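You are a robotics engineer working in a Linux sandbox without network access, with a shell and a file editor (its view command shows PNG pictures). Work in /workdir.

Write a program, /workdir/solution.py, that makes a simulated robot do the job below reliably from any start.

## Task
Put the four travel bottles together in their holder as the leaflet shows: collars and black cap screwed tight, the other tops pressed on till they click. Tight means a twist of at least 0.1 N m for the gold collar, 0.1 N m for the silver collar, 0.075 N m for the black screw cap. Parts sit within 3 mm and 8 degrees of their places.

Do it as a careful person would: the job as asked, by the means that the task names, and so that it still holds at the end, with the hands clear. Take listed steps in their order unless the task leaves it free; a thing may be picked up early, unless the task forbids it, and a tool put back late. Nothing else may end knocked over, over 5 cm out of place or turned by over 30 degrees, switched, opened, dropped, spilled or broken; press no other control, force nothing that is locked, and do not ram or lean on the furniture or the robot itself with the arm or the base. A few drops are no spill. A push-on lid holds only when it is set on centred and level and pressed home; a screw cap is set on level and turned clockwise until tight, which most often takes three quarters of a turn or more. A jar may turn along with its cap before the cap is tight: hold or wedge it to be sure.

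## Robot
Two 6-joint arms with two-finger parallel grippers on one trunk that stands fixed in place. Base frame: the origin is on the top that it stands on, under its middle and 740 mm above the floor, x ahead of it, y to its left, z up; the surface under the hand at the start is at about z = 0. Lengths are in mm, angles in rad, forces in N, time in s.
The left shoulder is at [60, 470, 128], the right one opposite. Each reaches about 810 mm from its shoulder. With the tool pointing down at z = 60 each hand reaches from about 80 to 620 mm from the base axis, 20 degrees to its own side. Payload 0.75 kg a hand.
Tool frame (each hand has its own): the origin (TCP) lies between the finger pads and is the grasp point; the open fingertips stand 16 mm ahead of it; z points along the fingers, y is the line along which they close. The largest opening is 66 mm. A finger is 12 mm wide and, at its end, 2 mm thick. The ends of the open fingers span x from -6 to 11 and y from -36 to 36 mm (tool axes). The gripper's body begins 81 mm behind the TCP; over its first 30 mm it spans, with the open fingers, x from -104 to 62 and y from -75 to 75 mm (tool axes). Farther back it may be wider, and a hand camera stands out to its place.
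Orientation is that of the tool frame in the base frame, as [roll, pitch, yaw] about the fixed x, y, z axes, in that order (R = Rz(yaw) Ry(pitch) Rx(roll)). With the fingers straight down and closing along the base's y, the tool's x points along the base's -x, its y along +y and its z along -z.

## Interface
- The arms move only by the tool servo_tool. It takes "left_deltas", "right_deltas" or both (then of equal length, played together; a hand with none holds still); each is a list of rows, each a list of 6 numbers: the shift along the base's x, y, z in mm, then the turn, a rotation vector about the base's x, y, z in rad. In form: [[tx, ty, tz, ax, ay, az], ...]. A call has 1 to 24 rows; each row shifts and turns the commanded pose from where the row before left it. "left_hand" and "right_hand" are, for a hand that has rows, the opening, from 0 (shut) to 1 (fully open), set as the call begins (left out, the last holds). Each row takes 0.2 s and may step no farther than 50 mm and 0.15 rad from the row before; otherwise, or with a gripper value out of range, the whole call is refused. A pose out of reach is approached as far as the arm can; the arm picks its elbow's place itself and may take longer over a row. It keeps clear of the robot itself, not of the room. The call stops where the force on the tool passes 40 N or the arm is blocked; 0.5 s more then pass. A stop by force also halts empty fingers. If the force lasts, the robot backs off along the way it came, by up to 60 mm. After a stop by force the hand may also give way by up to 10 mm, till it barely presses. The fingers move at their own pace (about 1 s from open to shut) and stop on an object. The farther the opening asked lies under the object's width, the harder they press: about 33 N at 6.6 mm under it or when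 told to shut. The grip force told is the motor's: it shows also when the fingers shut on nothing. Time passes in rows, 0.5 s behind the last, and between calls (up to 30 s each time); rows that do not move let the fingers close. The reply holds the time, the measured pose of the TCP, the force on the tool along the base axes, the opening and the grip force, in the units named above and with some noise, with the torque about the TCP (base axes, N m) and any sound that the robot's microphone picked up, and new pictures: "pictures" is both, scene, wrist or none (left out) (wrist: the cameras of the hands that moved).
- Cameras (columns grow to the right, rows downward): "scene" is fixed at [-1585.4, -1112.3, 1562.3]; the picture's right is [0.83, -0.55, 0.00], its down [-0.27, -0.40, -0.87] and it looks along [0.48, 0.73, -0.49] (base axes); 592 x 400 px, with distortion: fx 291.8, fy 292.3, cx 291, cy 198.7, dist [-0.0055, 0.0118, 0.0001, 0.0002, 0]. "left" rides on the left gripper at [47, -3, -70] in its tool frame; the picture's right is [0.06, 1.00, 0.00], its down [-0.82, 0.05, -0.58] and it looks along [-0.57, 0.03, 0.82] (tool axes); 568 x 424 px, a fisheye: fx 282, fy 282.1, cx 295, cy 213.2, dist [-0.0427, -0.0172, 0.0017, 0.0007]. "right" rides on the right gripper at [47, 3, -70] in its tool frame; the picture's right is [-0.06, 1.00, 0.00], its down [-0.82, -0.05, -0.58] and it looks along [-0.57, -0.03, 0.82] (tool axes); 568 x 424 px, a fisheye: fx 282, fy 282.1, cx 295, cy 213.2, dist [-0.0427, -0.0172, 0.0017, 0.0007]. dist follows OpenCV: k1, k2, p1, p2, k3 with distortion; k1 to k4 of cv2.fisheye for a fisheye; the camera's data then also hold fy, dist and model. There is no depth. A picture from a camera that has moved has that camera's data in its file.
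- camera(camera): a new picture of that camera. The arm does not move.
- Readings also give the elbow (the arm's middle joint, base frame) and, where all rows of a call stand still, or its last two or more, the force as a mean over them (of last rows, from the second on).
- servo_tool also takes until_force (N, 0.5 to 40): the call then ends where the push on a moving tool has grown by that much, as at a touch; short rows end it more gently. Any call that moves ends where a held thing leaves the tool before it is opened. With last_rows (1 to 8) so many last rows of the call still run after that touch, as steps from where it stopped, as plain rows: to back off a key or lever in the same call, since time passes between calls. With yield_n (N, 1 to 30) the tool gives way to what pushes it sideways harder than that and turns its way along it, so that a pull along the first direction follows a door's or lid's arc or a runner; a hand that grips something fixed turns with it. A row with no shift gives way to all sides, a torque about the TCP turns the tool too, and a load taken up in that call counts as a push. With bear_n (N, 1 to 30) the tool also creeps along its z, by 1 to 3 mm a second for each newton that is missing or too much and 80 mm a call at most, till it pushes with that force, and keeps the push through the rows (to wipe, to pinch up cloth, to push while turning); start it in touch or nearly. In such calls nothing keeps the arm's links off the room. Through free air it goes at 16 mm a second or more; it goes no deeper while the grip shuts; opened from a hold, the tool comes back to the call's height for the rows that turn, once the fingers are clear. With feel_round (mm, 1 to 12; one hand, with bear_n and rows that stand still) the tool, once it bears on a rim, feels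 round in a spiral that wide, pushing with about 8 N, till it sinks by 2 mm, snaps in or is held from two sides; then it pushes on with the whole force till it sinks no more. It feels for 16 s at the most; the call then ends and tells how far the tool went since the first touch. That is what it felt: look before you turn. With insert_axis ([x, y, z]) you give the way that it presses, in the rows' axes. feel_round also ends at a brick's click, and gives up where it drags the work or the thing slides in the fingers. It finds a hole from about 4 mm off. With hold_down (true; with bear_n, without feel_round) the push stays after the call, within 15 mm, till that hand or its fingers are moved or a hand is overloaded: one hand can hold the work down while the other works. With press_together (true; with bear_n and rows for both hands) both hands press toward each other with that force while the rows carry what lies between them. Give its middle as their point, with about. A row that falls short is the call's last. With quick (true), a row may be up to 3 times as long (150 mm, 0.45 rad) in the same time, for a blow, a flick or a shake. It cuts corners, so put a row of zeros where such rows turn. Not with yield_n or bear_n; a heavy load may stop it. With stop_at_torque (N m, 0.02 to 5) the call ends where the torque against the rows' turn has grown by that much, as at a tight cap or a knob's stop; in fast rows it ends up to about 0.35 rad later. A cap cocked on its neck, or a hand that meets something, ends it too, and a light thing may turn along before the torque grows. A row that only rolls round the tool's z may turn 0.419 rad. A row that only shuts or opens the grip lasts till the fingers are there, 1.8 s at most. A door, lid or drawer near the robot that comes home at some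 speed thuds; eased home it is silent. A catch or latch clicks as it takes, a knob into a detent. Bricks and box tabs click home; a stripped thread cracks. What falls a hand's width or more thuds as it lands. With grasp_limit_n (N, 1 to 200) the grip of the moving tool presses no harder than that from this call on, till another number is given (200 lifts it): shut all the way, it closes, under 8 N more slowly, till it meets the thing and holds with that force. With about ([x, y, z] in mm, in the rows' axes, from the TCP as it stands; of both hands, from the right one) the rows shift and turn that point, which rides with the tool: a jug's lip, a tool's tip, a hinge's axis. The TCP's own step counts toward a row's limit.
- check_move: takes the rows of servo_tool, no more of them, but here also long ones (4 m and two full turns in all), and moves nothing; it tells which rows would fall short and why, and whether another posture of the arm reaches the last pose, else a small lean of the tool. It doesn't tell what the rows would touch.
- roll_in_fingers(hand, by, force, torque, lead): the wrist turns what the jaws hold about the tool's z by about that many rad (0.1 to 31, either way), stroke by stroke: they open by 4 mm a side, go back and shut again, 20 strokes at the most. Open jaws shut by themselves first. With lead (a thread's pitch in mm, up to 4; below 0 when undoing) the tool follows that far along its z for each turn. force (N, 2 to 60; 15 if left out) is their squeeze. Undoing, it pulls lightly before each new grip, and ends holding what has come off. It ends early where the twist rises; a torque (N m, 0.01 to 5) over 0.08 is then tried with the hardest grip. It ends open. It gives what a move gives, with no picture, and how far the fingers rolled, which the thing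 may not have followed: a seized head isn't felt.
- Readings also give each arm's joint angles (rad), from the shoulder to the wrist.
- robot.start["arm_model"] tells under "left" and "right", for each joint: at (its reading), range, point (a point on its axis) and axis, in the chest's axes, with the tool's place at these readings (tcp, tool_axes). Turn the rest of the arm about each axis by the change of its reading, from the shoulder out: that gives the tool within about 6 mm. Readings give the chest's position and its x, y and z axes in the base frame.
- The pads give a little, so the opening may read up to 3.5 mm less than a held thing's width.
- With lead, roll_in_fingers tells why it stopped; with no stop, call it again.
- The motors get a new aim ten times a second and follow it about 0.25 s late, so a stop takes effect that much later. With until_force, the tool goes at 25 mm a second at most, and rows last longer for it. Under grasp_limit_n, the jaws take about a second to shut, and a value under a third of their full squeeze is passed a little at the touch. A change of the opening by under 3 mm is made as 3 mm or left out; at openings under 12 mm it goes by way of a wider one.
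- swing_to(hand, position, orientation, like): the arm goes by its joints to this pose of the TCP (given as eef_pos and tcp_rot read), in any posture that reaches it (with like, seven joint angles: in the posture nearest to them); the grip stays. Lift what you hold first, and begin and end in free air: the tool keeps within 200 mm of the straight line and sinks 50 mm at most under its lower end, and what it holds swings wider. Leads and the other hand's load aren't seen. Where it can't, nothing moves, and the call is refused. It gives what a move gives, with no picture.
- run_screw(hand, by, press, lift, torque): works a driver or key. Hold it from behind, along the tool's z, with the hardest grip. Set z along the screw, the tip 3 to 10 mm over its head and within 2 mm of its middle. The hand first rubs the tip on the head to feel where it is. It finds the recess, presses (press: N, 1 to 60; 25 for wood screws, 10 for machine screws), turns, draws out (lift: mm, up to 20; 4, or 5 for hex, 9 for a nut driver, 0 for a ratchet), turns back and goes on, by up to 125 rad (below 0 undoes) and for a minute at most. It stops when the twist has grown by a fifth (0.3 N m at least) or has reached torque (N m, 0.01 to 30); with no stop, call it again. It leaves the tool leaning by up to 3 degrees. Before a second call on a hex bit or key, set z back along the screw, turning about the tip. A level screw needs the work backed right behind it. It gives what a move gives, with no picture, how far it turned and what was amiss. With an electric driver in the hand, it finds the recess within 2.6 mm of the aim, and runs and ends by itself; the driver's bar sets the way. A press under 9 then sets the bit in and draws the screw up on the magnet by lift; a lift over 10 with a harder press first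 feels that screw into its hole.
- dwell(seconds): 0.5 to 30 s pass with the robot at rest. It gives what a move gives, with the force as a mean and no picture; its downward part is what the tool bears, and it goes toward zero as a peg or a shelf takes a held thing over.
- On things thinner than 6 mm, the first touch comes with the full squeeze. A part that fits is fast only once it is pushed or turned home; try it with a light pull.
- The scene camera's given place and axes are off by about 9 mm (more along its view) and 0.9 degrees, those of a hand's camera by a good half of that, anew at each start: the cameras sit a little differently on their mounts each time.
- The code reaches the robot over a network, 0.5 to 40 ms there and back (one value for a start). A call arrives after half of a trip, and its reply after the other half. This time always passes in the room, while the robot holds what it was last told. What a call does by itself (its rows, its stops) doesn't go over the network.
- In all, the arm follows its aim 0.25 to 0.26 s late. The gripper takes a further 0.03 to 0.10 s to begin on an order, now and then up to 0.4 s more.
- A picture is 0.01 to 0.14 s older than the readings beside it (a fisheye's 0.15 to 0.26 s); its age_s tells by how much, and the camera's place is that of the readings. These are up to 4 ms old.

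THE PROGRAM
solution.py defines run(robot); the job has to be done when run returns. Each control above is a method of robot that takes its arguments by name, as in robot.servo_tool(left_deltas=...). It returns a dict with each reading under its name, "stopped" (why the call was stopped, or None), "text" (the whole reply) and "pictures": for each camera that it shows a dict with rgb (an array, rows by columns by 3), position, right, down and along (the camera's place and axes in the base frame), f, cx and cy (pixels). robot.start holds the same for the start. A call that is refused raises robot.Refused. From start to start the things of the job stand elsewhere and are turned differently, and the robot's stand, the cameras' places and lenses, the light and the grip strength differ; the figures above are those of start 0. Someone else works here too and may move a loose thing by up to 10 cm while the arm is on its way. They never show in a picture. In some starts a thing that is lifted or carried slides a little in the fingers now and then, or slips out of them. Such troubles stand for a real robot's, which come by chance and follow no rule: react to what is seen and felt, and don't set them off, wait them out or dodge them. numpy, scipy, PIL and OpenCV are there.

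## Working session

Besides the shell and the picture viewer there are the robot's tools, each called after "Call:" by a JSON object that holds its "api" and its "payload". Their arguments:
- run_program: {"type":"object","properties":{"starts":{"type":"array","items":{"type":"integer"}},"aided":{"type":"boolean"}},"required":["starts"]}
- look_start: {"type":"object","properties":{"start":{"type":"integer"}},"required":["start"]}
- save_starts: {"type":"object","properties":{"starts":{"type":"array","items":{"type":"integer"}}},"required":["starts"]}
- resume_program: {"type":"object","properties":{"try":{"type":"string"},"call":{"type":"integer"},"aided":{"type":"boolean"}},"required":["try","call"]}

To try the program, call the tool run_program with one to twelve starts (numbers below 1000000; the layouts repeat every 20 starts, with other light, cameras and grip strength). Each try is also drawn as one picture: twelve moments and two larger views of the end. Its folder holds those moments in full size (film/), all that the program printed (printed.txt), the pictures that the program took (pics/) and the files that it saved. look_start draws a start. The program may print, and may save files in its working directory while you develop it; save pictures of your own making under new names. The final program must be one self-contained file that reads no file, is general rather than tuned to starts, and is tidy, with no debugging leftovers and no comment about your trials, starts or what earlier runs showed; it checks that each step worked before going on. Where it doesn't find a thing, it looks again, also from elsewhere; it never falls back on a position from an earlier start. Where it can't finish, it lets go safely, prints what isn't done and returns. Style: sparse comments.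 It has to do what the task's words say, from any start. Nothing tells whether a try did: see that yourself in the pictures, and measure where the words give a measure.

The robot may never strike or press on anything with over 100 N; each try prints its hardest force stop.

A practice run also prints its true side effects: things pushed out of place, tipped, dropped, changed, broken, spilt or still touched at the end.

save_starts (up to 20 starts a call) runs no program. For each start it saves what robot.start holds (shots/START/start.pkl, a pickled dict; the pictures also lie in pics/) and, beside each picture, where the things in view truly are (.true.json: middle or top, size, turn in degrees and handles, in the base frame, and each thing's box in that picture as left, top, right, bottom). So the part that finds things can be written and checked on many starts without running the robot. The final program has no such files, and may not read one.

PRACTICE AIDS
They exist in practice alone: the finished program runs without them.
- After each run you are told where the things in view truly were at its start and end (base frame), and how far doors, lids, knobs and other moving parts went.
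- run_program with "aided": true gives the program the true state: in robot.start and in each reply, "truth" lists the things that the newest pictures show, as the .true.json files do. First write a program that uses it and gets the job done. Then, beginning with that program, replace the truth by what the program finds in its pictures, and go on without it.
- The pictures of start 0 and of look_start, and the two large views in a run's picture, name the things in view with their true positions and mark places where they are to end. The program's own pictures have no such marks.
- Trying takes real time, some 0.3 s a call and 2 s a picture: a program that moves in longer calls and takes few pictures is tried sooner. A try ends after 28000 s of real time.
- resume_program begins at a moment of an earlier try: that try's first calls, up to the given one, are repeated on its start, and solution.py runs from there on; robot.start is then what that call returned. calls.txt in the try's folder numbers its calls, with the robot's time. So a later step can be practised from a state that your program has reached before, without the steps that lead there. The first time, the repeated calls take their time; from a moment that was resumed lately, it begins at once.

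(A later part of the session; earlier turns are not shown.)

```bash
cd /workdir && for s in 146 148 149 154 155 157; do echo "== $s"; grep -E "INJECT drop|restock|FAILED|TROUBLE|STALE|STOP|found|ALL DONE" runs/032_start$s/out.txt | grep -v "stopped on the way" | sed -E 's/ F\[.*//; s/ [0-9]+s\]/]/; s/ +/ /g' | cut -c1-150 | awk '{k=$2 $3 $4; c[k]++; if (c[k]<=3 || /INJECT|restock|FAILED/) print}'; done
```

```text
== 146
[32] INJECT drop spray bottle 0.00 [266. 156. 116.]
[60] restock [] [246 210 z23 tilt90] 0.95 (241 215 z-1 yaw-158 tilt90)
[85] INJECT drop dropper bottle 0.00 [ 91. 176. 114.]
[111] restock [] [91 175 z-0 tilt0] 0.90 (87 181 z0 yaw122 tilt0)
[131] INJECT drop roller bottle 0.33 [302. -32. 205.]
[158] restock [] [360 -43 z12 tilt90] 0.86 (359 -36 z0 yaw87 tilt90)
[159] TROUBLE Trouble('not as it was')
[198] INJECT drop dabber bottle 0.86 [ 245. -167. 159.]
[225] restock [] [261 -158 z26 tilt0] 0.91 (260 -153 z26 yaw40 tilt0)
[258] INJECT drop pipette 0.00 [ 301. -354. 157.]
[286] restock [] [300 -354 z13 tilt1] 0.91 (301 -347 z12 yaw-74 tilt0)
[667] TROUBLE Trouble('missed')
[681] TROUBLE Lost('not where it was')
[711] NOT found spray head 0.46 False (241 15 z96 yaw-154 tilt54)
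[720] TROUBLE Trouble('missed')
 STOP 728 servo_tool stopped in row 4 (right hand): the held thing left the tool; the commanded pose is now the measured one
[731] TROUBLE Trouble('not in the fingers')
[782] NOT found spray head 0.38 False (239 14 z98 yaw-110 tilt39)
[782] restock ['spray head (239 14 z98 yaw-110 tilt39)'] None 0.38 (239 14 z98 yaw-110 tilt39)
[784] found spray head 0.71 [164 412 z7 tilt90] (239 14 z98 yaw-110 tilt39)
[784] TROUBLE Lost('no way to grip it')
[814] NOT found spray head 0.58 False (239 14 z98 yaw-110 tilt39)
[814] TROUBLE Trouble('not found')
[844] TROUBLE Trouble('not found')
[869] TROUBLE Trouble('not found')
[901] FAILED spray head
 raise Trouble('not found')
<run_path>.Trouble: not found
[909] INJECT drop red bulb 0.88 [145. 58. 158.]
[963] restock ['spray head (239 14 z98 yaw-110 tilt39)'] [224 124 z9 tilt90] 0.94 (221 129 z-4 yaw88 tilt88)
== 148
[32] INJECT drop spray bottle 0.00 [198. 190. 117.]
[60] restock [] [198 188 z-0 tilt0] 0.91 (198 187 z0 yaw-68 tilt0)
[79] INJECT drop dropper bottle 0.87 [278. 16. 214.]
[105] restock [] [282 16 z26 tilt0] 0.82 (281 16 z26 yaw179 tilt0)
[126] INJECT drop roller bottle 0.36 [239. 3. 210.]
[154] restock [] [229 -37 z12 tilt90] 0.88 (229 -37 z0 yaw-174 tilt90)
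[193] INJECT drop dabber bottle 0.97 [ 286. -117. 131.]
[221] restock [] [399 -117 z16 tilt90] 0.90 (399 -117 z0 yaw-122 tilt90)
[346] INJECT drop gold collar 0.69 [318. 59. 157.]
[374] restock ['gold collar (315 60 z134 yaw48 tilt1)'] [342 63 z14 tilt180] 0.91 (315 60 z134 yaw48 tilt1)
[374] TROUBLE Lost('no way to grip it')
[376] found gold collar 0.83 [341 63 z14 tilt180] (315 60 z134 yaw48 tilt1)
[376] TROUBLE Lost('no way to grip it')
[378] found gold collar 0.82 [342 63 z14 tilt180] (315 60 z134 yaw48 tilt1)
[378] TROUBLE Lost('no way to grip it')
[380] found gold collar 0.76 [345 64 z1 tilt31] (315 60 z134 yaw48 tilt1)
[386] TROUBLE Trouble('missed')
[390] TROUBLE Lost('not where it was')
[402] FAILED gold collar
[532] FAILED black screw cap
[542] TROUBLE Trouble('missed')
[551] TROUBLE Trouble('missed')
[608] FAILED red bulb
== 149
[32] INJECT drop spray bottle 0.00 [258. 330. 109.]
[60] restock [] [258 330 z-0 tilt0] 0.95 (263 330 z0 yaw-109 tilt0)
[78] INJECT drop dropper bottle 0.00 [359. 299. 112.]
[104] restock [] [358 300 z-0 tilt0] 0.93 (364 298 z0 yaw-176 tilt0)
[123] INJECT drop roller bottle 0.00 [407. 319. 117.]
[151] restock [] [406 320 z-0 tilt0] 0.93 (412 319 z0 yaw11 tilt0)
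[169] INJECT drop dabber bottle 0.37 [347. 157. 174.]
[197] STALE silver collar [414. 131. 7.] (421 130 z0 yaw-35 tilt0)
[197] restock [] [391 144 z15 tilt82] 0.88 (396 143 z0 yaw-105 tilt82)
[235] INJECT drop spray pump 0.13 [ 337. -131. 197.]
[263] restock ['spray pump (148 -247 z-9 yaw-119 tilt83)'] [347 -197 z8 tilt1] 0.77 (148 -247 z-9 yaw-119 tilt83)
[272] TROUBLE Trouble('missed')
[279] TROUBLE Trouble('missed')
[287] TROUBLE Trouble('missed')
[291] TROUBLE Lost('not where it was')
[319] NOT found spray pump 0.47 False (148 -247 z-9 yaw-119 tilt83)
[319] TROUBLE Trouble('not found')
[349] NOT found spray pump 0.55 False (148 -247 z-9 yaw-119 tilt83)
[349] TROUBLE Trouble('not found')
[352] found spray pump 0.73 [378 -116 z9 tilt90] (148 -247 z-9 yaw-119 tilt83)
[354] TROUBLE Lost('not where it was')
[385] found spray pump 0.67 [346 -197 z8 tilt1] (148 -247 z-9 yaw-119 tilt83)
[397] FAILED spray pump
[401] TROUBLE Lost('not where it was')
[403] found pipette 0.73 [347 -196 z12 tilt1] (349 -199 z12 yaw-90 tilt0)
[407] found pipette 0.78 [347 -196 z12 tilt1] (349 -199 z12 yaw-90 tilt0)
[411] found pipette 0.75 [347 -197 z12 tilt1] (349 -199 z12 yaw-90 tilt0)
[417] found pipette 0.71 [347 -196 z12 tilt1] (349 -199 z12 yaw-90 tilt0)
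[552] found silver collar 0.75 [429 104 z-0 tilt0] (434 101 z0 yaw46 tilt0)
== 154
[32] INJECT drop spray bottle 0.28 [287. 264. 126.]
[60] restock [] [249 302 z18 tilt90] 0.94 (255 301 z0 yaw134 tilt90)
[81] INJECT drop dropper bottle 0.45 [242. 71. 221.]
[107] restock [] [198 122 z15 tilt90] 0.88 (204 122 z0 yaw-7 tilt90)
[129] INJECT drop roller bottle 0.10 [391. -71. 117.]
[155] restock [] [350 -91 z12 tilt90] 0.79 (355 -91 z0 yaw42 tilt90)
[184] TROUBLE Lost('not where it was')
[186] found dabber bottle 0.71 [355 -21 z0 tilt0] (361 -22 z0 yaw-130 tilt0)
[198] INJECT drop dabber bottle 0.76 [302. -98. 162.]
[224] restock [] [386 -155 z16 tilt90] 0.91 (391 -156 z0 yaw-43 tilt90)
[292] INJECT drop roller ball 0.72 [182. -94. 227.]
[326] found roller ball 0.72 [286 -259 z7 tilt90] (-481 -94 z-740 yaw-113 tilt90)
[327] TROUBLE Lost('not where it was')
[356] NOT found roller ball 0.63 False (-481 -94 z-740 yaw-113 tilt90)
[356] TROUBLE Trouble('not found')
[383] found roller ball 0.74 [668 -361 z7 tilt90] (-481 -94 z-740 yaw-113 tilt90)
[383] TROUBLE Lost('no way to grip it')
[406] found roller ball 0.63 [-16 -60 z7 tilt90] (-481 -94 z-740 yaw-113 tilt90)
[406] TROUBLE Lost('no way to grip it')
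[407] TROUBLE Trouble('no clear way')
[444] FAILED roller ball
[562] INJECT drop silver collar 0.57 [312. 105. 166.]
[633] TROUBLE Lost('not where it was')
[638] found silver collar 0.82 [405 -1 z14 tilt180] (412 -3 z0 yaw77 tilt180)
[838] ALL DONE
== 155
[32] INJECT drop spray bottle 0.62 [277. 174. 148.]
[60] restock [] [279 173 z-0 tilt0] 0.94 (282 172 z0 yaw175 tilt0)
[80] INJECT drop dropper bottle 0.98 [286. -5. 130.]
[133] found dropper bottle 0.87 [286 -10 z16 tilt11] (289 -10 z12 yaw180 tilt11)
[133] restock [] [286 -10 z16 tilt11] 0.87 (289 -10 z12 yaw180 tilt11)
[154] INJECT drop roller bottle 0.59 [357. 129. 201.]
[181] restock [] [359 128 z-0 tilt0] 0.94 (362 128 z0 yaw101 tilt0)
[200] INJECT drop dabber bottle 0.86 [ 287. -120. 145.]
[228] restock [] [286 -120 z7 tilt0] 0.85 (290 -121 z8 yaw90 tilt0)
[408] INJECT drop silver collar 0.00 [339. -55. 54.]
[435] restock [] [339 -55 z-0 tilt0] 0.83 (343 -54 z0 yaw-132 tilt0)
[674] INJECT drop red bulb 0.00 [414. 130. 59.]
[701] restock [] [367 160 z9 tilt90] 0.89 (370 160 z-3 yaw51 tilt88)
[752] ALL DONE
== 157
[33] INJECT drop spray bottle 0.00 [377. 243. 118.]
[61] restock [] [329 273 z18 tilt90] 0.94 (331 277 z0 yaw-142 tilt90)
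[81] INJECT drop dropper bottle 0.13 [193. 211. 147.]
[107] restock [] [191 210 z0 tilt0] 0.94 (195 213 z0 yaw75 tilt0)
[126] INJECT drop roller bottle 0.00 [322. 189. 117.]
[154] restock [] [321 189 z-0 tilt0] 0.91 (325 193 z0 yaw-64 tilt0)
[179] INJECT drop dabber bottle 0.31 [244. 228. 186.]
[207] restock [] [284 342 z16 tilt90] 0.93 (286 345 z0 yaw77 tilt90)
[244] INJECT drop pipette 0.75 [277. 27. 190.]
[272] STALE red bulb [345. 7. 9.] (361 1 z-1 yaw-54 tilt88)
[272] restock [] [279 -18 z7 tilt90] 0.70 (283 -9 z-6 yaw-142 tilt85)
[278] INJECT drop gold collar 0.51 [309. -97. 293.]
[304] restock [] [279 -18 z7 tilt90] 0.82 (283 -9 z-6 yaw-142 tilt85)
[334] TROUBLE Trouble('will not go in')
 STOP 335 servo_tool stopped in row 6 (right hand): the held thing left the tool; the commanded pose is now the measured one
[361] STALE red bulb [356. -3. 9.] (354 13 z-3 yaw-66 tilt88)
[395] NOT found pipette 0.54 False (378 2 z-8 yaw-56 tilt85)
[395] restock ['pipette (378 2 z-8 yaw-56 tilt85)'] None 0.54 (378 2 z-8 yaw-56 tilt85)
[397] found pipette 0.83 [371 -2 z7 tilt90] (378 2 z-8 yaw-56 tilt85)
[871] TROUBLE Trouble('missed')
[882] TROUBLE Trouble('missed')
[895] TROUBLE Trouble('missed')
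[951] TROUBLE Lost('not where it was')
[953] found red bulb 0.86 [375 2 z9 tilt90] (382 7 z-3 yaw-2 tilt88)
[961] FAILED red bulb
[995] ALL DONE
```

```bash
cd /workdir && wc -l src/*.py && ls runs | tail -15 && cat build.py && cat dev/m_job.py && cat dev/m_fault.py
```

```text
   155 src/a_geo.py
   105 src/b_shapes.py
    62 src/b_things.py
   201 src/c_view.py
   197 src/d_scene.py
    86 src/d_search.py
   218 src/d_sight.py
   154 src/e_arm.py
    64 src/f_room.py
   142 src/g_hand.py
    71 src/h_desk.py
   190 src/i_plan.py
   221 src/j_handle.py
   261 src/k_job.py
  2127 total
031_start93
031_start94
031_start99
032_start140
032_start141
032_start142
032_start143
032_start144
032_start145
032_start146
032_start148
032_start149
032_start154
032_start155
032_start157
import sys, glob
src = '\n\n'.join(open(f).read() for f in sorted(glob.glob('/workdir/src/*.py')))
open('/workdir/dev/lib.py', 'w').write(src)
if len(sys.argv) > 1:
    src += '\n\n' + open('/workdir/dev/harness.py').read() + '\n\n' + open(sys.argv[1]).read()
open('/workdir/solution.py', 'w').write(src)
def wrap(cls, name, before=None, after=None):
    f = getattr(cls, name)
    def g(s, *a, **k):
        if before: before(s, *a)
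        r = f(s, *a, **k)
        if after: after(s, r, *a)
        return r
    setattr(cls, name, g)
wrap(Sight, 'find', before=lambda s, p, *a: setattr(p, 'score', 0.))
wrap(Sight, 'try_poses', after=lambda s, r, p, *a: setattr(p, 'score', max(p.score, r[0])))
def key(step, g): return [k for k, v in step.grips.items() if v is g][0]
def est(d, p):
    T = d.scene.placed(p)[0]; return '[%.0f %.0f z%.0f tilt%.0f]' % (*apply(T, p.shape.centre)[:2], T[2, 3], np.degrees(np.arccos(np.clip(T[2, 2], -1, 1))))
def a_observe(d, r, view, *focus):
    note(d.scene, view, ','.join(p.name for p in focus))
    if focus and not all(r): log('    unseen', [p.name for p, k in zip(focus, r) if not k], [tr(p.name) for p, k in zip(focus, r) if not k])
    for p in focus:
        if p.hand:
            w = p.T[:3, 3] + d.grip.at * p.T[:3, 2] - (d.grip.T[:3, 3] + d.grip.at * d.grip.T[:3, 2]); a = np.degrees(norm(cross(p.T[:3, 2], d.grip.T[:3, 2])))
            t = REC.truth.get(p.name); T = d.scene.placed(p)[0]; e = np.degrees(np.arccos(np.clip(T[2, 2], -1, 1)))
            if norm(w) > 2.5 or a > 4 or t and abs(e - t['tilt']) > 3.5: log('    in hand off', w.round(1), '%.0fdeg' % a, est(d, p), tr(p.name))
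def a_peck(d, r, step, hand, goal, gate, ahead, across):
    m = hand.miss(goal(0), PAD)
    if not r: log('   peck', gate, (ahead, across), 'z %.1f' % -m[2], ft(hand), tr(step.name), tr(step.bottle))
def a_leave(d, r, step, hand):
    p = d.parts[step.name]; log('  left', 'FAST' if p.fast else '', apply(inv(d.target(step)), p.T[:3, 3]).round(1), tr(step.name), tr(step.bottle))
def a_stroke(d, r, step, hand):
    tw = d.parts[step.name].twists; log('  stroke', r, len(tw), '%.1frad' % d.parts[step.name].turned, 'med %.2f' % np.median(tw), 'max %.2f' % max(tw[:-2] or [0]), np.array(tw[-5:]), ft(hand))
wrap(Job, 'observe', after=a_observe); wrap(Job, 'peck', after=a_peck); wrap(Job, 'leave', after=a_leave); wrap(Job, 'stroke', after=a_stroke)
wrap(Job, 'take', before=lambda d, st, h, g, sp: log(st.name, 'take', h, key(st, g), est(d, d.parts[st.name]), tr(st.name)))
wrap(Job, 'set_down', after=lambda d, r, p, hand, T: log('  set down', est(d, p), tr(p.name)))
wrap(Job, 'press', after=lambda d, r, hand, *a: log('  press', r, ft(hand)))
wrap(Job, 'recover', before=lambda d, t: log('TROUBLE', repr(t), ft(d.hands[d.active])))
wrap(Job, 'seek', after=lambda d, r, p, *a: log('  found' if r else '  NOT found', p.name, '%.2f' % p.score, r and est(d, p), tr(p.name)))
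def a_again(d, r):
    log('restock', ['%s %s' % (n, tr(n)) for n, p in d.parts.items() if p.T is None or n in REC.truth and norm(p.middle - REC.truth[n]['centre']) > 16], est(d, d.parts[d.due.name]) if d.parts[d.due.name].T is not None else None, '%.2f' % d.parts[d.due.name].score, tr(d.due.name))
wrap(Job, 'take_stock_again', after=a_again)
wrap(Sight, 'is_there', after=lambda s, r, p, *a: r or log('  STALE', p.name, p.middle.round(), tr(p.name)))
wrap(Job, 'check_end', before=lambda d, p: log('  end?', p.T[:2, 2]), after=lambda d, r, p: log('  end:', p.T[:2, 2]))
wrap(Job, 'click', before=lambda d, st: log(st.name, 'click', est(d, d.parts[st.name]), tr(st.name)))
wrap(Job, 'straighten', before=lambda d, st: log(st.name, 'straighten', est(d, d.base(st)), tr(st.bottle)))
wrap(Job, 'tug', after=lambda d, r, st: log(st.name, 'tug', d.parts[st.name].fast, tr(st.name), tr(st.bottle)))
def a_stock(d, r):
    log('stock', d.sight.holder.T[:2, 3].round(), d.sight.leaflet.T is not None, ' '.join('%.0f' % (100 * p.score) for p in d.parts.values()))
    for n, p in d.parts.items():
        if p.T is None or n in REC.truth and norm(p.middle - REC.truth[n]['centre']) > 20: log('BAD STOCK', n, tr(n))
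wrap(Job, 'take_stock', after=a_stock)
wrap(Job, 'carry_out', after=lambda d, r, st: st is STEPS[-1] and log('ALL DONE'))
_co = Job.carry_out
def co(d, st):
    try: return _co(d, st)
    except Exception: log('FAILED', st.name); _tb.print_exc(file=_sys.stdout); raise
Job.carry_out = co
import os as _os
START = int(_os.getcwd().split('start')[-1]) if 'start' in _os.getcwd() else -1
run = harness(run)
def wrap(cls, name, before=None, after=None):
    f = getattr(cls, name)
    def g(s, *a, **k):
        if before: before(s, *a)
        r = f(s, *a, **k)
        if after: after(s, r, *a)
        return r
    setattr(cls, name, g)
wrap(Sight, 'find', before=lambda s, p, *a: setattr(p, 'score', 0.))
wrap(Sight, 'try_poses', after=lambda s, r, p, *a: setattr(p, 'score', max(p.score, r[0])))
def key(step, g): return [k for k, v in step.grips.items() if v is g][0]
def est(d, p):
    T = d.scene.placed(p)[0]; return '[%.0f %.0f z%.0f tilt%.0f]' % (*apply(T, p.shape.centre)[:2], T[2, 3], np.degrees(np.arccos(np.clip(T[2, 2], -1, 1))))
def a_observe(d, r, view, *focus):
    note(d.scene, view, ','.join(p.name for p in focus))
    if focus and not all(r): log('    unseen', [p.name for p, k in zip(focus, r) if not k], [tr(p.name) for p, k in zip(focus, r) if not k])
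    for p in focus:
        if p.hand:
            w = p.T[:3, 3] + d.grip.at * p.T[:3, 2] - (d.grip.T[:3, 3] + d.grip.at * d.grip.T[:3, 2]); a = np.degrees(norm(cross(p.T[:3, 2], d.grip.T[:3, 2])))
            t = REC.truth.get(p.name); T = d.scene.placed(p)[0]; e = np.degrees(np.arccos(np.clip(T[2, 2], -1, 1)))
            if norm(w) > 2.5 or a > 4 or t and abs(e - t['tilt']) > 3.5: log('    in hand off', w.round(1), '%.0fdeg' % a, est(d, p), tr(p.name))
def a_peck(d, r, step, hand, goal, gate, ahead, across):
    m = hand.miss(goal(0), PAD)
    if not r: log('   peck', gate, (ahead, across), 'z %.1f' % -m[2], ft(hand), tr(step.name), tr(step.bottle))
def a_leave(d, r, step, hand):
    p = d.parts[step.name]; log('  left', 'FAST' if p.fast else '', apply(inv(d.target(step)), p.T[:3, 3]).round(1), tr(step.name), tr(step.bottle))
def a_stroke(d, r, step, hand):
    tw = d.parts[step.name].twists; log('  stroke', r, len(tw), '%.1frad' % d.parts[step.name].turned, 'med %.2f' % np.median(tw), 'max %.2f' % max(tw[:-2] or [0]), np.array(tw[-5:]), ft(hand))
wrap(Job, 'observe', after=a_observe); wrap(Job, 'peck', after=a_peck); wrap(Job, 'leave', after=a_leave); wrap(Job, 'stroke', after=a_stroke)
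wrap(Job, 'take', before=lambda d, st, h, g, sp: log(st.name, 'take', h, key(st, g), est(d, d.parts[st.name]), tr(st.name)))
wrap(Job, 'set_down', after=lambda d, r, p, hand, T: log('  set down', est(d, p), tr(p.name)))
wrap(Job, 'press', after=lambda d, r, hand, *a: log('  press', r, ft(hand)))
wrap(Job, 'recover', before=lambda d, t: log('TROUBLE', repr(t), ft(d.hands[d.active])))
wrap(Job, 'seek', after=lambda d, r, p, *a: log('  found' if r else '  NOT found', p.name, '%.2f' % p.score, r and est(d, p), tr(p.name)))
def a_again(d, r):
    log('restock', ['%s %s' % (n, tr(n)) for n, p in d.parts.items() if p.T is None or n in REC.truth and norm(p.middle - REC.truth[n]['centre']) > 16], est(d, d.parts[d.due.name]) if d.parts[d.due.name].T is not None else None, '%.2f' % d.parts[d.due.name].score, tr(d.due.name))
wrap(Job, 'take_stock_again', after=a_again)
wrap(Sight, 'is_there', after=lambda s, r, p, *a: r or log('  STALE', p.name, p.middle.round(), tr(p.name)))
wrap(Job, 'check_end', before=lambda d, p: log('  end?', p.T[:2, 2]), after=lambda d, r, p: log('  end:', p.T[:2, 2]))
wrap(Job, 'click', before=lambda d, st: log(st.name, 'click', est(d, d.parts[st.name]), tr(st.name)))
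wrap(Job, 'straighten', before=lambda d, st: log(st.name, 'straighten', est(d, d.base(st)), tr(st.bottle)))
wrap(Job, 'tug', after=lambda d, r, st: log(st.name, 'tug', d.parts[st.name].fast, tr(st.name), tr(st.bottle)))
def a_stock(d, r):
    log('stock', d.sight.holder.T[:2, 3].round(), d.sight.leaflet.T is not None, ' '.join('%.0f' % (100 * p.score) for p in d.parts.values()))
    for n, p in d.parts.items():
        if p.T is None or n in REC.truth and norm(p.middle - REC.truth[n]['centre']) > 20: log('BAD STOCK', n, tr(n))
wrap(Job, 'take_stock', after=a_stock)
wrap(Job, 'carry_out', after=lambda d, r, st: st is STEPS[-1] and log('ALL DONE'))
_co = Job.carry_out
def co(d, st):
    try: return _co(d, st)
    except Exception: log('FAILED', st.name); _tb.print_exc(file=_sys.stdout); raise
Job.carry_out = co
import os as _os
START = int(_os.getcwd().split('start')[-1]) if 'start' in _os.getcwd() else -1
import os as _os, random as _rnd
START = int(_os.getcwd().split('start')[-1]) if 'start' in _os.getcwd() else -1
_names = [s.name for s in STEPS]
_r = _rnd.Random(START)
DROPS = {n: _r.choice((0, _r.uniform(.1, 1), _r.uniform(.3, 1))) for n in _names[:4] + [_names[4 + (START * 3 + k * 3) % 10] for k in range(2)]}
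DEAF = {_names[6 + START % 2], _names[11 + START % 3]} if START % 4 == 1 else set()
_travel = Hand.travel
def travel(s, goal, opening=None, look=False):
    p = s.held
    if p and p.name in DROPS:
        f = DROPS.pop(p.name); path = s.route(goal, s.opening)
        s.arm.run(path[:max(1, int(f * len(path)))], .75)
        log('INJECT drop', p.name, '%.2f' % f, s.tool[:3, 3].round())
        s.grip(min(STROKE, s.opening + 12), 4); s.grip(0, 6)
        raise Blocked('stopped on the way')
    return _travel(s, goal, opening, look)
Hand.travel = travel
CUR = [None]
_call = Link.call
def call(s, *a, **k):
    r = _call(s, *a, **k)
    if CUR[0] in DEAF and 'snap' in s.heard: s.heard = ''; log('INJECT deaf', CUR[0])
    return r
Link.call = call
_co2 = Job.carry_out
FAILED = set()
def co2(d, st):
    CUR[0] = st.name
    if st.bottle in FAILED: return
    try: return _co2(d, st)
    except Trouble:
        FAILED.add(st.bottle or st.name); log('INJECT go on'); d.withdraw()
Job.carry_out = co2
run = harness(run)
```

```bash
cd /workdir && cat src/i_plan.py src/k_job.py
```

```text
# ---------------------------------------------------------------- choosing grasps

SPINS = np.arange(0, 360, 15) * DEG
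LEANS = sorted({sign * lean for lean in (0, 15, 30, 45, 52, 60, 75, 90, 110, 125, 140) for sign in (1, -1)})
SKEW = np.where(np.arange(len(SPINS)) % 6, np.inf, 0)
STAGING_AREAS = (180, 0), (380, 0), (260, -270), (260, 270)


class Grip:
    """T is the part's pose in the tool; the fingers meet it that far up its axis, where it is that wide."""

    def __init__(self, R, at, depth, width, cost=0., aside=0., give=4.):
        self.T = pose(R, [aside, 0, depth] - at * R[:, 2])
        self.at, self.width, self.cost, self.give = at, width, cost, give

    def holds(self, opening, margin=0.):
        return -self.give - margin < opening - self.width < 2 + margin

    def clears(self, shape):
        """Whether the fingers keep off the wider pieces of the part."""
        wider = [solid for solid in shape.solids if solid.corners[:, 0].max() > self.width / 2 + .5]
        points = apply(inv(self.T), FINGER_POINTS + [0, self.width / 2, 0])
        return not wider or Shape(*wider).distance(points).min() > 2.5


class Step:
    """Where a part goes and how it is handled.

    seat: height of its lower end over the bottle's foot (a bottle's: over the table); rest: how far above that it
    comes to rest before it is fixed; gates: the heights above the seat at which it has to pass a rim;
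    at, width, depth: where on the part, and how far along the tool's z, it is gripped;
    onto: the part that it is centred on.
    """

    def __init__(self, name, bottle, seat, rest, gates, at, width, depth, onto=None, screwed=False):
        self.name, self.bottle, self.seat, self.rest, self.gates = name, bottle, seat, rest, gates
        self.onto, self.screwed = onto or bottle, screwed
        shape, self.grips = SHAPES[name], {}
        length = shape.high[2]
        for lean in LEANS:
            R = tool_axes(0, lean * DEG).T
            grips = [grip for grip in (Grip(R, at + up, depth, width) for up in range(4)) if grip.clears(shape)]
            if grips:
                self.grips[lean] = grips[0]
            if name in POCKETS and abs(lean) > 40:
                self.grips['body', lean] = Grip(R, .55 * length - 4, 8, 2 * shape.high[0], 1 + SKEW)
            if name in HANGS and abs(lean) > 40:
                self.grips['tube', lean] = Grip(R, HANGS[name] / 2, 11.5, 2 * shape.solids[0].corners[:, 0].max(), 3.)
        for side in (1, -1) if name in ROLLING else ():
            self.grips['ends', side] = Grip(rot([side * math.pi / 2, 0, 0]), length / 2, depth, length, 2., give=8.)
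        self.pushes = [Grip(tool_axes(0, lean * DEG).T, length, 16, 6, aside=2.5) for lean in (0, 10, -10)]
        self.from_above = [self.grips[lean] for lean in (0, 15, -15) if lean in self.grips]
        self.pointed = name in HANGS


STEPS = [
    Step('spray bottle', None, 8, 0, [18], 69.5, 19.2, 11.5),
    Step('dropper bottle', None, 8, 0, [18], 63.5, 16.2, 11.5),
    Step('roller bottle', None, 8, 0, [18], 69.5, 14.2, 11.5),
    Step('dabber bottle', None, 8, 0, [18], 49.5, 16.2, 11.5),
    Step('spray pump', 'spray bottle', 12.5, 0, [61.5, 7.5], 71, 12.1, 10),
    Step('pipette', 'dropper bottle', 10.5, 0, [57.5], 67, 8.2, 10),
    Step('roller ball', 'roller bottle', 66, 2.5, [8], 14, 14, 12.5),
    Step('glass stopper', 'dabber bottle', 12, 1, [42, 8], 54, 17.3, 9),
    Step('gold collar', 'spray bottle', 65, 5, [33, 11], 10, 27.2, 11.5, screwed=True),
    Step('silver collar', 'dropper bottle', 59, 4.5, [25, 12], 8.5, 24, 10.5, screwed=True),
    Step('black screw cap', 'roller bottle', 64, 4.5, [25, 10], 18, 22, 10, screwed=True),
    Step('spray head', 'spray bottle', 91, 6, [7], 8.5, 14, 10.5, 'spray pump'),
    Step('red bulb', 'dropper bottle', 73, 2, [11], 17, 17.8, 11.5, 'pipette'),
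    Step('blue cap', 'spray bottle', 67, 2, [38, 12], 30, 33.7, 7)]
STEP_OF = {step.name: step for step in STEPS}


class Place:
    """A pose to put a part in, the cost of each grasp there, and the cost of the rest of the way.

    squared: the part fits there only in quarter turns about its axis.
    """

    def __init__(self, T, lift, costs, onward, squared=False):
        self.T, self.lift, self.costs, self.onward = T, lift, costs, onward
        self.turns = SKEW if squared else np.zeros(len(SPINS))


class Planner(Desk):
    due = None

    def base(self, step):
        return self.parts[step.bottle] if step.bottle else self.sight.holder

    def target(self, step):
        if step.bottle:
            bottle, mate = self.base(step).T, self.parts[step.onto]
            aside = apply(inv(bottle) @ mate.T, [0, 0, mate.height])[:2] if mate.on else (0, 0)
            return bottle @ pose(p=(*aside, step.seat))
        return self.base(step).T @ pose(p=(0, POCKETS[step.name][0], step.seat))

    def lift(self, part):
        """How far the part has to rise to come free."""
        return max(30, part.on.T[2, 3] + part.on.shape.high[2] - part.T[2, 3] + 10 if part.on else 0)

    def rating(self, h, part, tool, width, lift):
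        """The cost of working at this tool pose; infinite where it is out of reach or too tight."""
        if tool[2, 2] > -.4 or abs(tool[2, 1]) > .45 or slack(ik(h, tool)) < -.03:
            return np.inf
        gap = self.room.gap(tool, width + 8, [part], floor=6, limit=10)
        postures = [self.scene.joints_for(h, shifted(tool, z * UP)) for z in (0, lift)] if gap > -1 else [None]
        if min(map(slack, postures)) < .04 or self.room.arm_gap(h, postures[0]) < 10:
            return np.inf
        tilt = math.acos(min(1, -tool[2, 2]))
        tightness = 4 * ramp(gap, 7, 0) ** 2 + 8 * ramp(gap, 1, -1)
        posture = max(map(strain, postures)) + self.hands[h].qualms(postures[1])
        return posture + tightness + 6 * tool[2, 1] ** 2 + .5 * tilt + .6 * tilt ** 2

    def ratings(self, h, part, T, hold, width, lift):
        tools = T @ np.array([pose(rz(spin)) for spin in SPINS]) @ inv(hold)
        return np.array([self.rating(h, part, tool, width, lift) for tool in tools])

    def costs(self, step, T, lift):
        """For each hand, grip and spin: the cost of gripping the part where it has the pose T."""
        return np.array([[self.ratings(h, self.parts[step.name], T, grip.T, grip.width, lift) + grip.cost / 2
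                          for grip in step.grips.values()] for h in HANDS])

    def free_spots(self, part):
        grid = np.stack(np.meshgrid(np.arange(120, 480, 15), np.arange(-400, 401, 15), 15), -1).reshape(-1, 3)
        room = distance_to(grid, self.room.shapes([part]), 80)
        return [grid[np.argmin(norm(grid[:, :2] - area) + 12 * (80 - room)), :2] for area in STAGING_AREAS]

    def places(self, step):
        """The part's own place, if its step is due; then poses on the table from which it could be taken afresh."""
        part, own = self.parts[step.name], None
        if step is self.due:
            target, lift = self.target(step), step.gates[0] + 20
            own = Place(target, lift, self.costs(step, target, lift), 0., part.square)
            yield own
        stances = [(UPRIGHT, 0)] if part.height < 3.45 * part.foot else []
        if part.height > .55 * part.width:
            stances += [(LYING, yaw * DEG) for yaw in range(0, 360, 45)]
        spots = self.free_spots(part)
        for spot, (stance, yaw) in itertools.product(spots, stances):
            T = part.resting(stance, spot, yaw)
            costs = self.costs(step, T, 30)
            onward = min((costs.min(2) + own.costs.min(2)).min(), 30) if own else 0
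            toppled = stance == LYING and part.usual == UPRIGHT
            yield Place(T, 30, costs, 2.5 + onward + 4 * toppled, part.square and toppled)
        for spot in spots if part.hand else ():
            yield Place(part.grounded(self.scene.placed(part)[0][:3, :3], spot), 30, None, 60.)

    def plan(self, step):
        """The hand, grip and spin to take the part with; None if there is no way."""
        part, best = self.parts[step.name], (np.inf,)
        start = self.costs(step, part.T, self.lift(part) + 3)
        start[HANDS.index(OTHER[self.active])] += .3
        for place in self.places(step):
            turns = [np.roll(place.turns, k) for k in range(len(SPINS))]
            total = start[..., None] + place.costs[..., None, :] + turns + place.onward
            best = min(best, (total.min(), *np.unravel_index(total.argmin(), total.shape)))
            if best[0] < 5.5 or np.isinf(start.min()):
                break
        if np.isfinite(best[0]):
            return HANDS[best[1]], list(step.grips.values())[best[2]], SPINS[best[3]]

    def destination(self, step, width, reluctance):
        """Where to put the held part, given how it lies in the fingers: the place and the spin about its axis."""
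        part, best = self.parts[step.name], (np.inf, None, None)
        for place in self.places(step):
            total = self.ratings(part.hand, part, place.T, part.T, width, place.lift) + place.turns
            total += place.onward or reluctance
            if total.min() < best[0]:
                best = total.min(), place, SPINS[total.argmin()]
            if best[0] < 5.5:
                break
        if np.isinf(best[0]):
            raise Trouble('nowhere to put it')
        return best[1:]

    def approach(self, step, grips, wound=False):
        """The hand, grip and spin for a part on its place, by the first grip that will do; if asked, wound back."""
        part = self.parts[step.name]
        for grip in grips:
            costs = np.array([self.ratings(h, part, part.T, grip.T, grip.width, 22) + .3 * (h != self.active)
                              for h in HANDS])
            if np.isfinite(costs.min()):
                i, k = np.unravel_index(costs.argmin(), costs.shape)
                h = HANDS[i]
                if wound:
                    k = min(np.nonzero(np.isfinite(costs[i]))[0], key=lambda n: SIDE[h] * self.scene.joints_for(
                        h, part.T @ pose(rz(SPINS[n])) @ inv(grip.T))[5])
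                return h, grip, SPINS[k]
        raise Trouble('no way to grip it')
# ---------------------------------------------------------------- the job

class Job(Handler):
    surveys, dropped = 0, False

    def check_end(self, part):
        """From afar a part's two ends can look alike: looks closely which is which."""
        headings, slopes, distance = np.arange(-90, 91, 30) * DEG, (35, 20), 140
        if part.stance == LYING:
            mouth = (part.shape.edges[:, 13] == RIM).any()
            headings = (np.array([0, 180, 20, -20, 160, 200]) + 90 * (not mouth)) * DEG + math.atan2(*part.T[1::-1, 2])
            slopes, distance = (50, 35) if mouth else (20, 35, 10), 125
        view = self.look_at(part.middle, headings, distance, slopes) or self.look_at(part.middle, headings, 175, slopes)
        if view:
            self.observe(view)
            self.sight.tell_ends(view, part)
            if not self.observe(view, part)[0]:
                raise Lost(part)
            part.sure = True

    def glance(self, point, headings, distance):
        view = self.look_at(point, np.array(headings) * DEG, distance, (20, 35))
        if view:
            self.observe(view)
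        return [view] if view else []

    def survey_anew(self):
        self.surveys += 1
        return self.survey(NEAR + OUTER, self.surveys)

    def seek(self, part, views=()):
        """Looks round where the part last was, then everywhere, and closely at whatever may be it."""
        views, last, checked = list(views), part.hint, []
        rounds = [(-15, 0, 15), (-70, -50, -30), (30, 50, 70)] * (last is not None) + [None]

        def shown_in(pictures, least=.7):
            return bool(pictures) and self.sight.find(part, Search(self.scene, pictures), part.stances, least)

        part.hint = last if views else None
        while True:
            if part.hint is not None and len(checked) < 4 and all(norm(part.hint - spot) > 15 for spot in checked):
                checked.append(part.hint)
                new = self.glance(part.hint, range(-90, 91, 30), 160)
                if shown_in(new):
                    return True
            elif rounds:
                headings = rounds.pop(0)
                new = self.glance(last * [1, 1, 0], headings, 240) if headings else self.survey_anew()
            else:
                return shown_in(views, .62)
            views += new
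            if shown_in(views):
                return True

    def locate(self, views, disturbed):
        """Finds the parts whose places aren't known: all in these views first, then one by one."""
        search, lost = Search(self.scene, views), [part for part in self.parts.values() if part.T is None]
        for part in lost:
            self.sight.find(part, search, part.stances if disturbed else [] if part.name in HANGS else [part.usual], .7)
        for part in lost:
            if part.T is None:
                self.seek(part, views)

    def take_stock(self):
        """Finds the fixtures and all the parts."""
        sight, views = self.sight, []
        for change in (0, 3, 2):
            views += self.survey(NEAR, change)
            if (sight.holder.T is not None or sight.calibrate(views)) and sight.find_rack(views):
                break
        if sight.holder.T is None:
            raise Trouble('the holder is not to be seen')
        self.room.background = [(BACKGROUND, pose(p=sight.holder.T[:3, 3]))]
        sight.find_leaflet(views)
        for view in self.survey(OUTER):
            self.observe(view)
            views.append(view)
        if sight.rack.T is None and not sight.find_rack(views):
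            raise Trouble('the rack is not to be seen')
        if sight.leaflet.T is None:
            sight.find_leaflet(views)
        self.locate(views, False)

    def take_stock_again(self):
        """A part that fell may have knocked others."""
        views = self.survey_anew()
        for view in views:
            self.observe(view)
        for part in self.loose_parts():
            if not self.sight.is_there(part, views):
                part.lose(part.T)
        self.locate(views, True)

    def loose_parts(self):
        return [part for part in self.parts.values() if part.T is not None and not part.on and not part.hand]

    def fetch(self, step):
        """Picks the part up; if it is hemmed in, a neighbour instead."""
        part = self.parts[step.name]
        if part.name in ROLLING and not part.sure:
            self.check_end(part)
        near = [other for other in self.loose_parts() if other is not part and norm(other.middle - part.middle) < 90]
        for other in [part] + sorted(near, key=lambda other: norm(other.middle - part.middle)):
            lift, grasp = self.lift(other), self.plan(STEP_OF[other.name])
            if grasp:
                return self.take(STEP_OF[other.name], *grasp).rise(lift, free=False)
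        raise Lost(part, 'no way to grip it')

    def deliver(self, step):
        part = self.parts[step.name]
        hand = self.hands[part.hand]
        self.check_hold(hand)
        unsure = part.name in ROLLING and not part.sure
        place, spin = self.destination(step, self.grip.width, 8 * (part.tries + unsure))
        if place.onward:
            part.sure, part.tries = part.sure and not part.tries, 0
            return self.set_down(part, hand, place.T @ pose(rz(spin)))
        part.tries += 1
        self.insert(step, hand, spin)
        if step.rest and not step.screwed:
            part.fast = self.press(hand, (10, 16, 22) if hand.tool[2, 2] < -.98 else (), step.rest + 2)
        self.leave(step, hand)

    def screw(self, step):
        hand = self.take(step, *self.approach(step, [step.grips[0]], wound=True))
        self.parts[step.name].fast = self.stroke(step, hand)
        self.leave(step, hand)

    def click(self, step):
        """Presses the part home with the fingertips, unless it is narrow and isn't seen to stand there."""
        part, self.link.heard = self.parts[step.name], ''
        hand, goal, seen = self.come_to(step, *self.approach(step, step.pushes), opening=step.pushes[0].width)
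        part.pressed = True
        if seen or part.width > 25:
            hand.ease(goal(4))
            hand.settle(goal(4), height=2)
            hand.ease(goal(-1.5), speed=.1, free=False)
            part.fast = self.press(hand, (10, 16, 22, 28), step.rest + 6)
            hand.push(0, 1)
            self.leave(step, hand)

    def askew(self, step):
        return step.rest and self.base(step).T[2, 2] < math.cos(2.5 * DEG)

    def straighten(self, step):
        """Frees a bottle that has jammed aslant in its pocket, by its top."""
        part, bottle = self.parts[step.name], STEP_OF[step.bottle]
        hand = self.take(step, *self.approach(step, step.from_above))
        T = self.scene.placed(part)[0]
        level = pose(turn_onto(T[:3, 2], UP) @ T[:3, :3], self.target(bottle)[:3, 3] + step.seat * UP) @ inv(part.T)
        hand.ease(shifted(level, 3 * UP), free=False)
        hand.settle(shifted(level, 3 * UP))
        hand.ease(level, free=False)
        for other in STEPS:
            if self.parts[other.name] in self.stack(step):
                self.seat(other)
        self.leave(step, hand)

    def tug(self, step):
        """Grips a part that gave no click and presses again; failing that, lifts it.

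        It is fast if its bottle comes along; else it stays in the hand.
        """
        part, bottle, self.link.heard = self.parts[step.name], self.base(step), ''
        hand = self.take(step, *self.approach(step, step.from_above))
        low = hand.tool
        part.fast = self.press(hand, (10, 16, 22, 28), step.rest + 2)
        if part.fast:
            return self.leave(step, hand)
        hand.push(0, 1)
        hand.rise(10, speed=.15, look=True, free=False)
        view = hand.view()
        image, standing, qualities = view.image(), bottle.T, []
        for bottle.T in (shifted(standing, hand.tool[:3, 3] - low[:3, 3]), standing):
            qualities.append(self.scene.fit(view, image, bottle, spread(.7, 1.5)).quality)
        part.pressed, part.fast = False, qualities[0] > qualities[1]
        if part.fast:
            hand.ease(low, free=False)
            hand.push(5, 2)
            self.leave(step, hand)
        else:
            part.tries += 1
            hand.rise(step.gates[0] + 10, free=False)

    def recover(self, trouble):
        hand = self.hands[self.active]
        lost = trouble.part if isinstance(trouble, Lost) else None
        if hand.held and not self.grip.holds(hand.opening, 1):
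            lost, self.dropped = hand.held, True
        if lost:
            lost.lose(self.scene.placed(lost)[0])
        hand.mishaps.append(hand.bound_for)
        if isinstance(trouble, Blocked):
            hand.arm.forget_aim()
        if not hand.held:
            hand.grip(STROKE if hand.tool[2, 3] > 150 else hand.opening + 8)
        if isinstance(trouble, Blocked):
            hand.arm.run([hand.raised(hand.arm.q, 30)], .3, free=False)

    def carry_out(self, step):
        part, troubles, straightened, placed = self.parts[step.name], 0, 0, None
        self.due = step
        for hand in self.hands.values():
            hand.mishaps.clear()
        for _ in range(40):
            held = self.hands[self.active].held
            part.home = shifted(self.target(step), step.rest * UP), self.base(step)
            try:
                if held:
                    placed = None
                    self.deliver(STEP_OF[held.name])
                elif self.dropped:
                    self.dropped = False
                    self.take_stock_again()
                elif part.T is None:
                    if not self.seek(part):
                        if placed is None:
                            raise Trouble('not found')
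                        part.T, part.pressed = placed, True
                        self.seat(step)
                elif part.on is not self.base(step):
                    self.fetch(step)
                elif step.screwed and not part.fast:
                    self.screw(step)
                elif step.rest and not part.fast:
                    self.tug(step) if part.pressed or step.pointed else self.click(step)
                elif self.askew(step) and straightened < 2:
                    straightened += 1
                    self.straighten(step)
                else:
                    return
            except Trouble as trouble:
                troubles += 1
                placed = part.T if part.on is self.base(step) else placed
                self.recover(trouble)
                if troubles > 8:
                    raise
        raise Trouble('too many tries')

    def withdraw(self):
        """Sets down whatever is held, and parks the hand."""
        hand, self.due = self.hands[self.active], None
        for _ in range(3):
            try:
                if hand.held:
                    self.deliver(STEP_OF[hand.held.name])
                return hand.travel(station(hand.h, *PARKED), STROKE)
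            except Trouble as trouble:
                self.recover(trouble)


def run(robot):
    job, open_steps = Job(robot), list(STEPS)
    try:
        job.take_stock()
        while open_steps:
            job.carry_out(open_steps[0])
            open_steps.pop(0)
    except Exception as trouble:
        print(f'Stopped ({trouble}). Not in place: ' + ', '.join(step.name for step in open_steps))
    job.withdraw()
```

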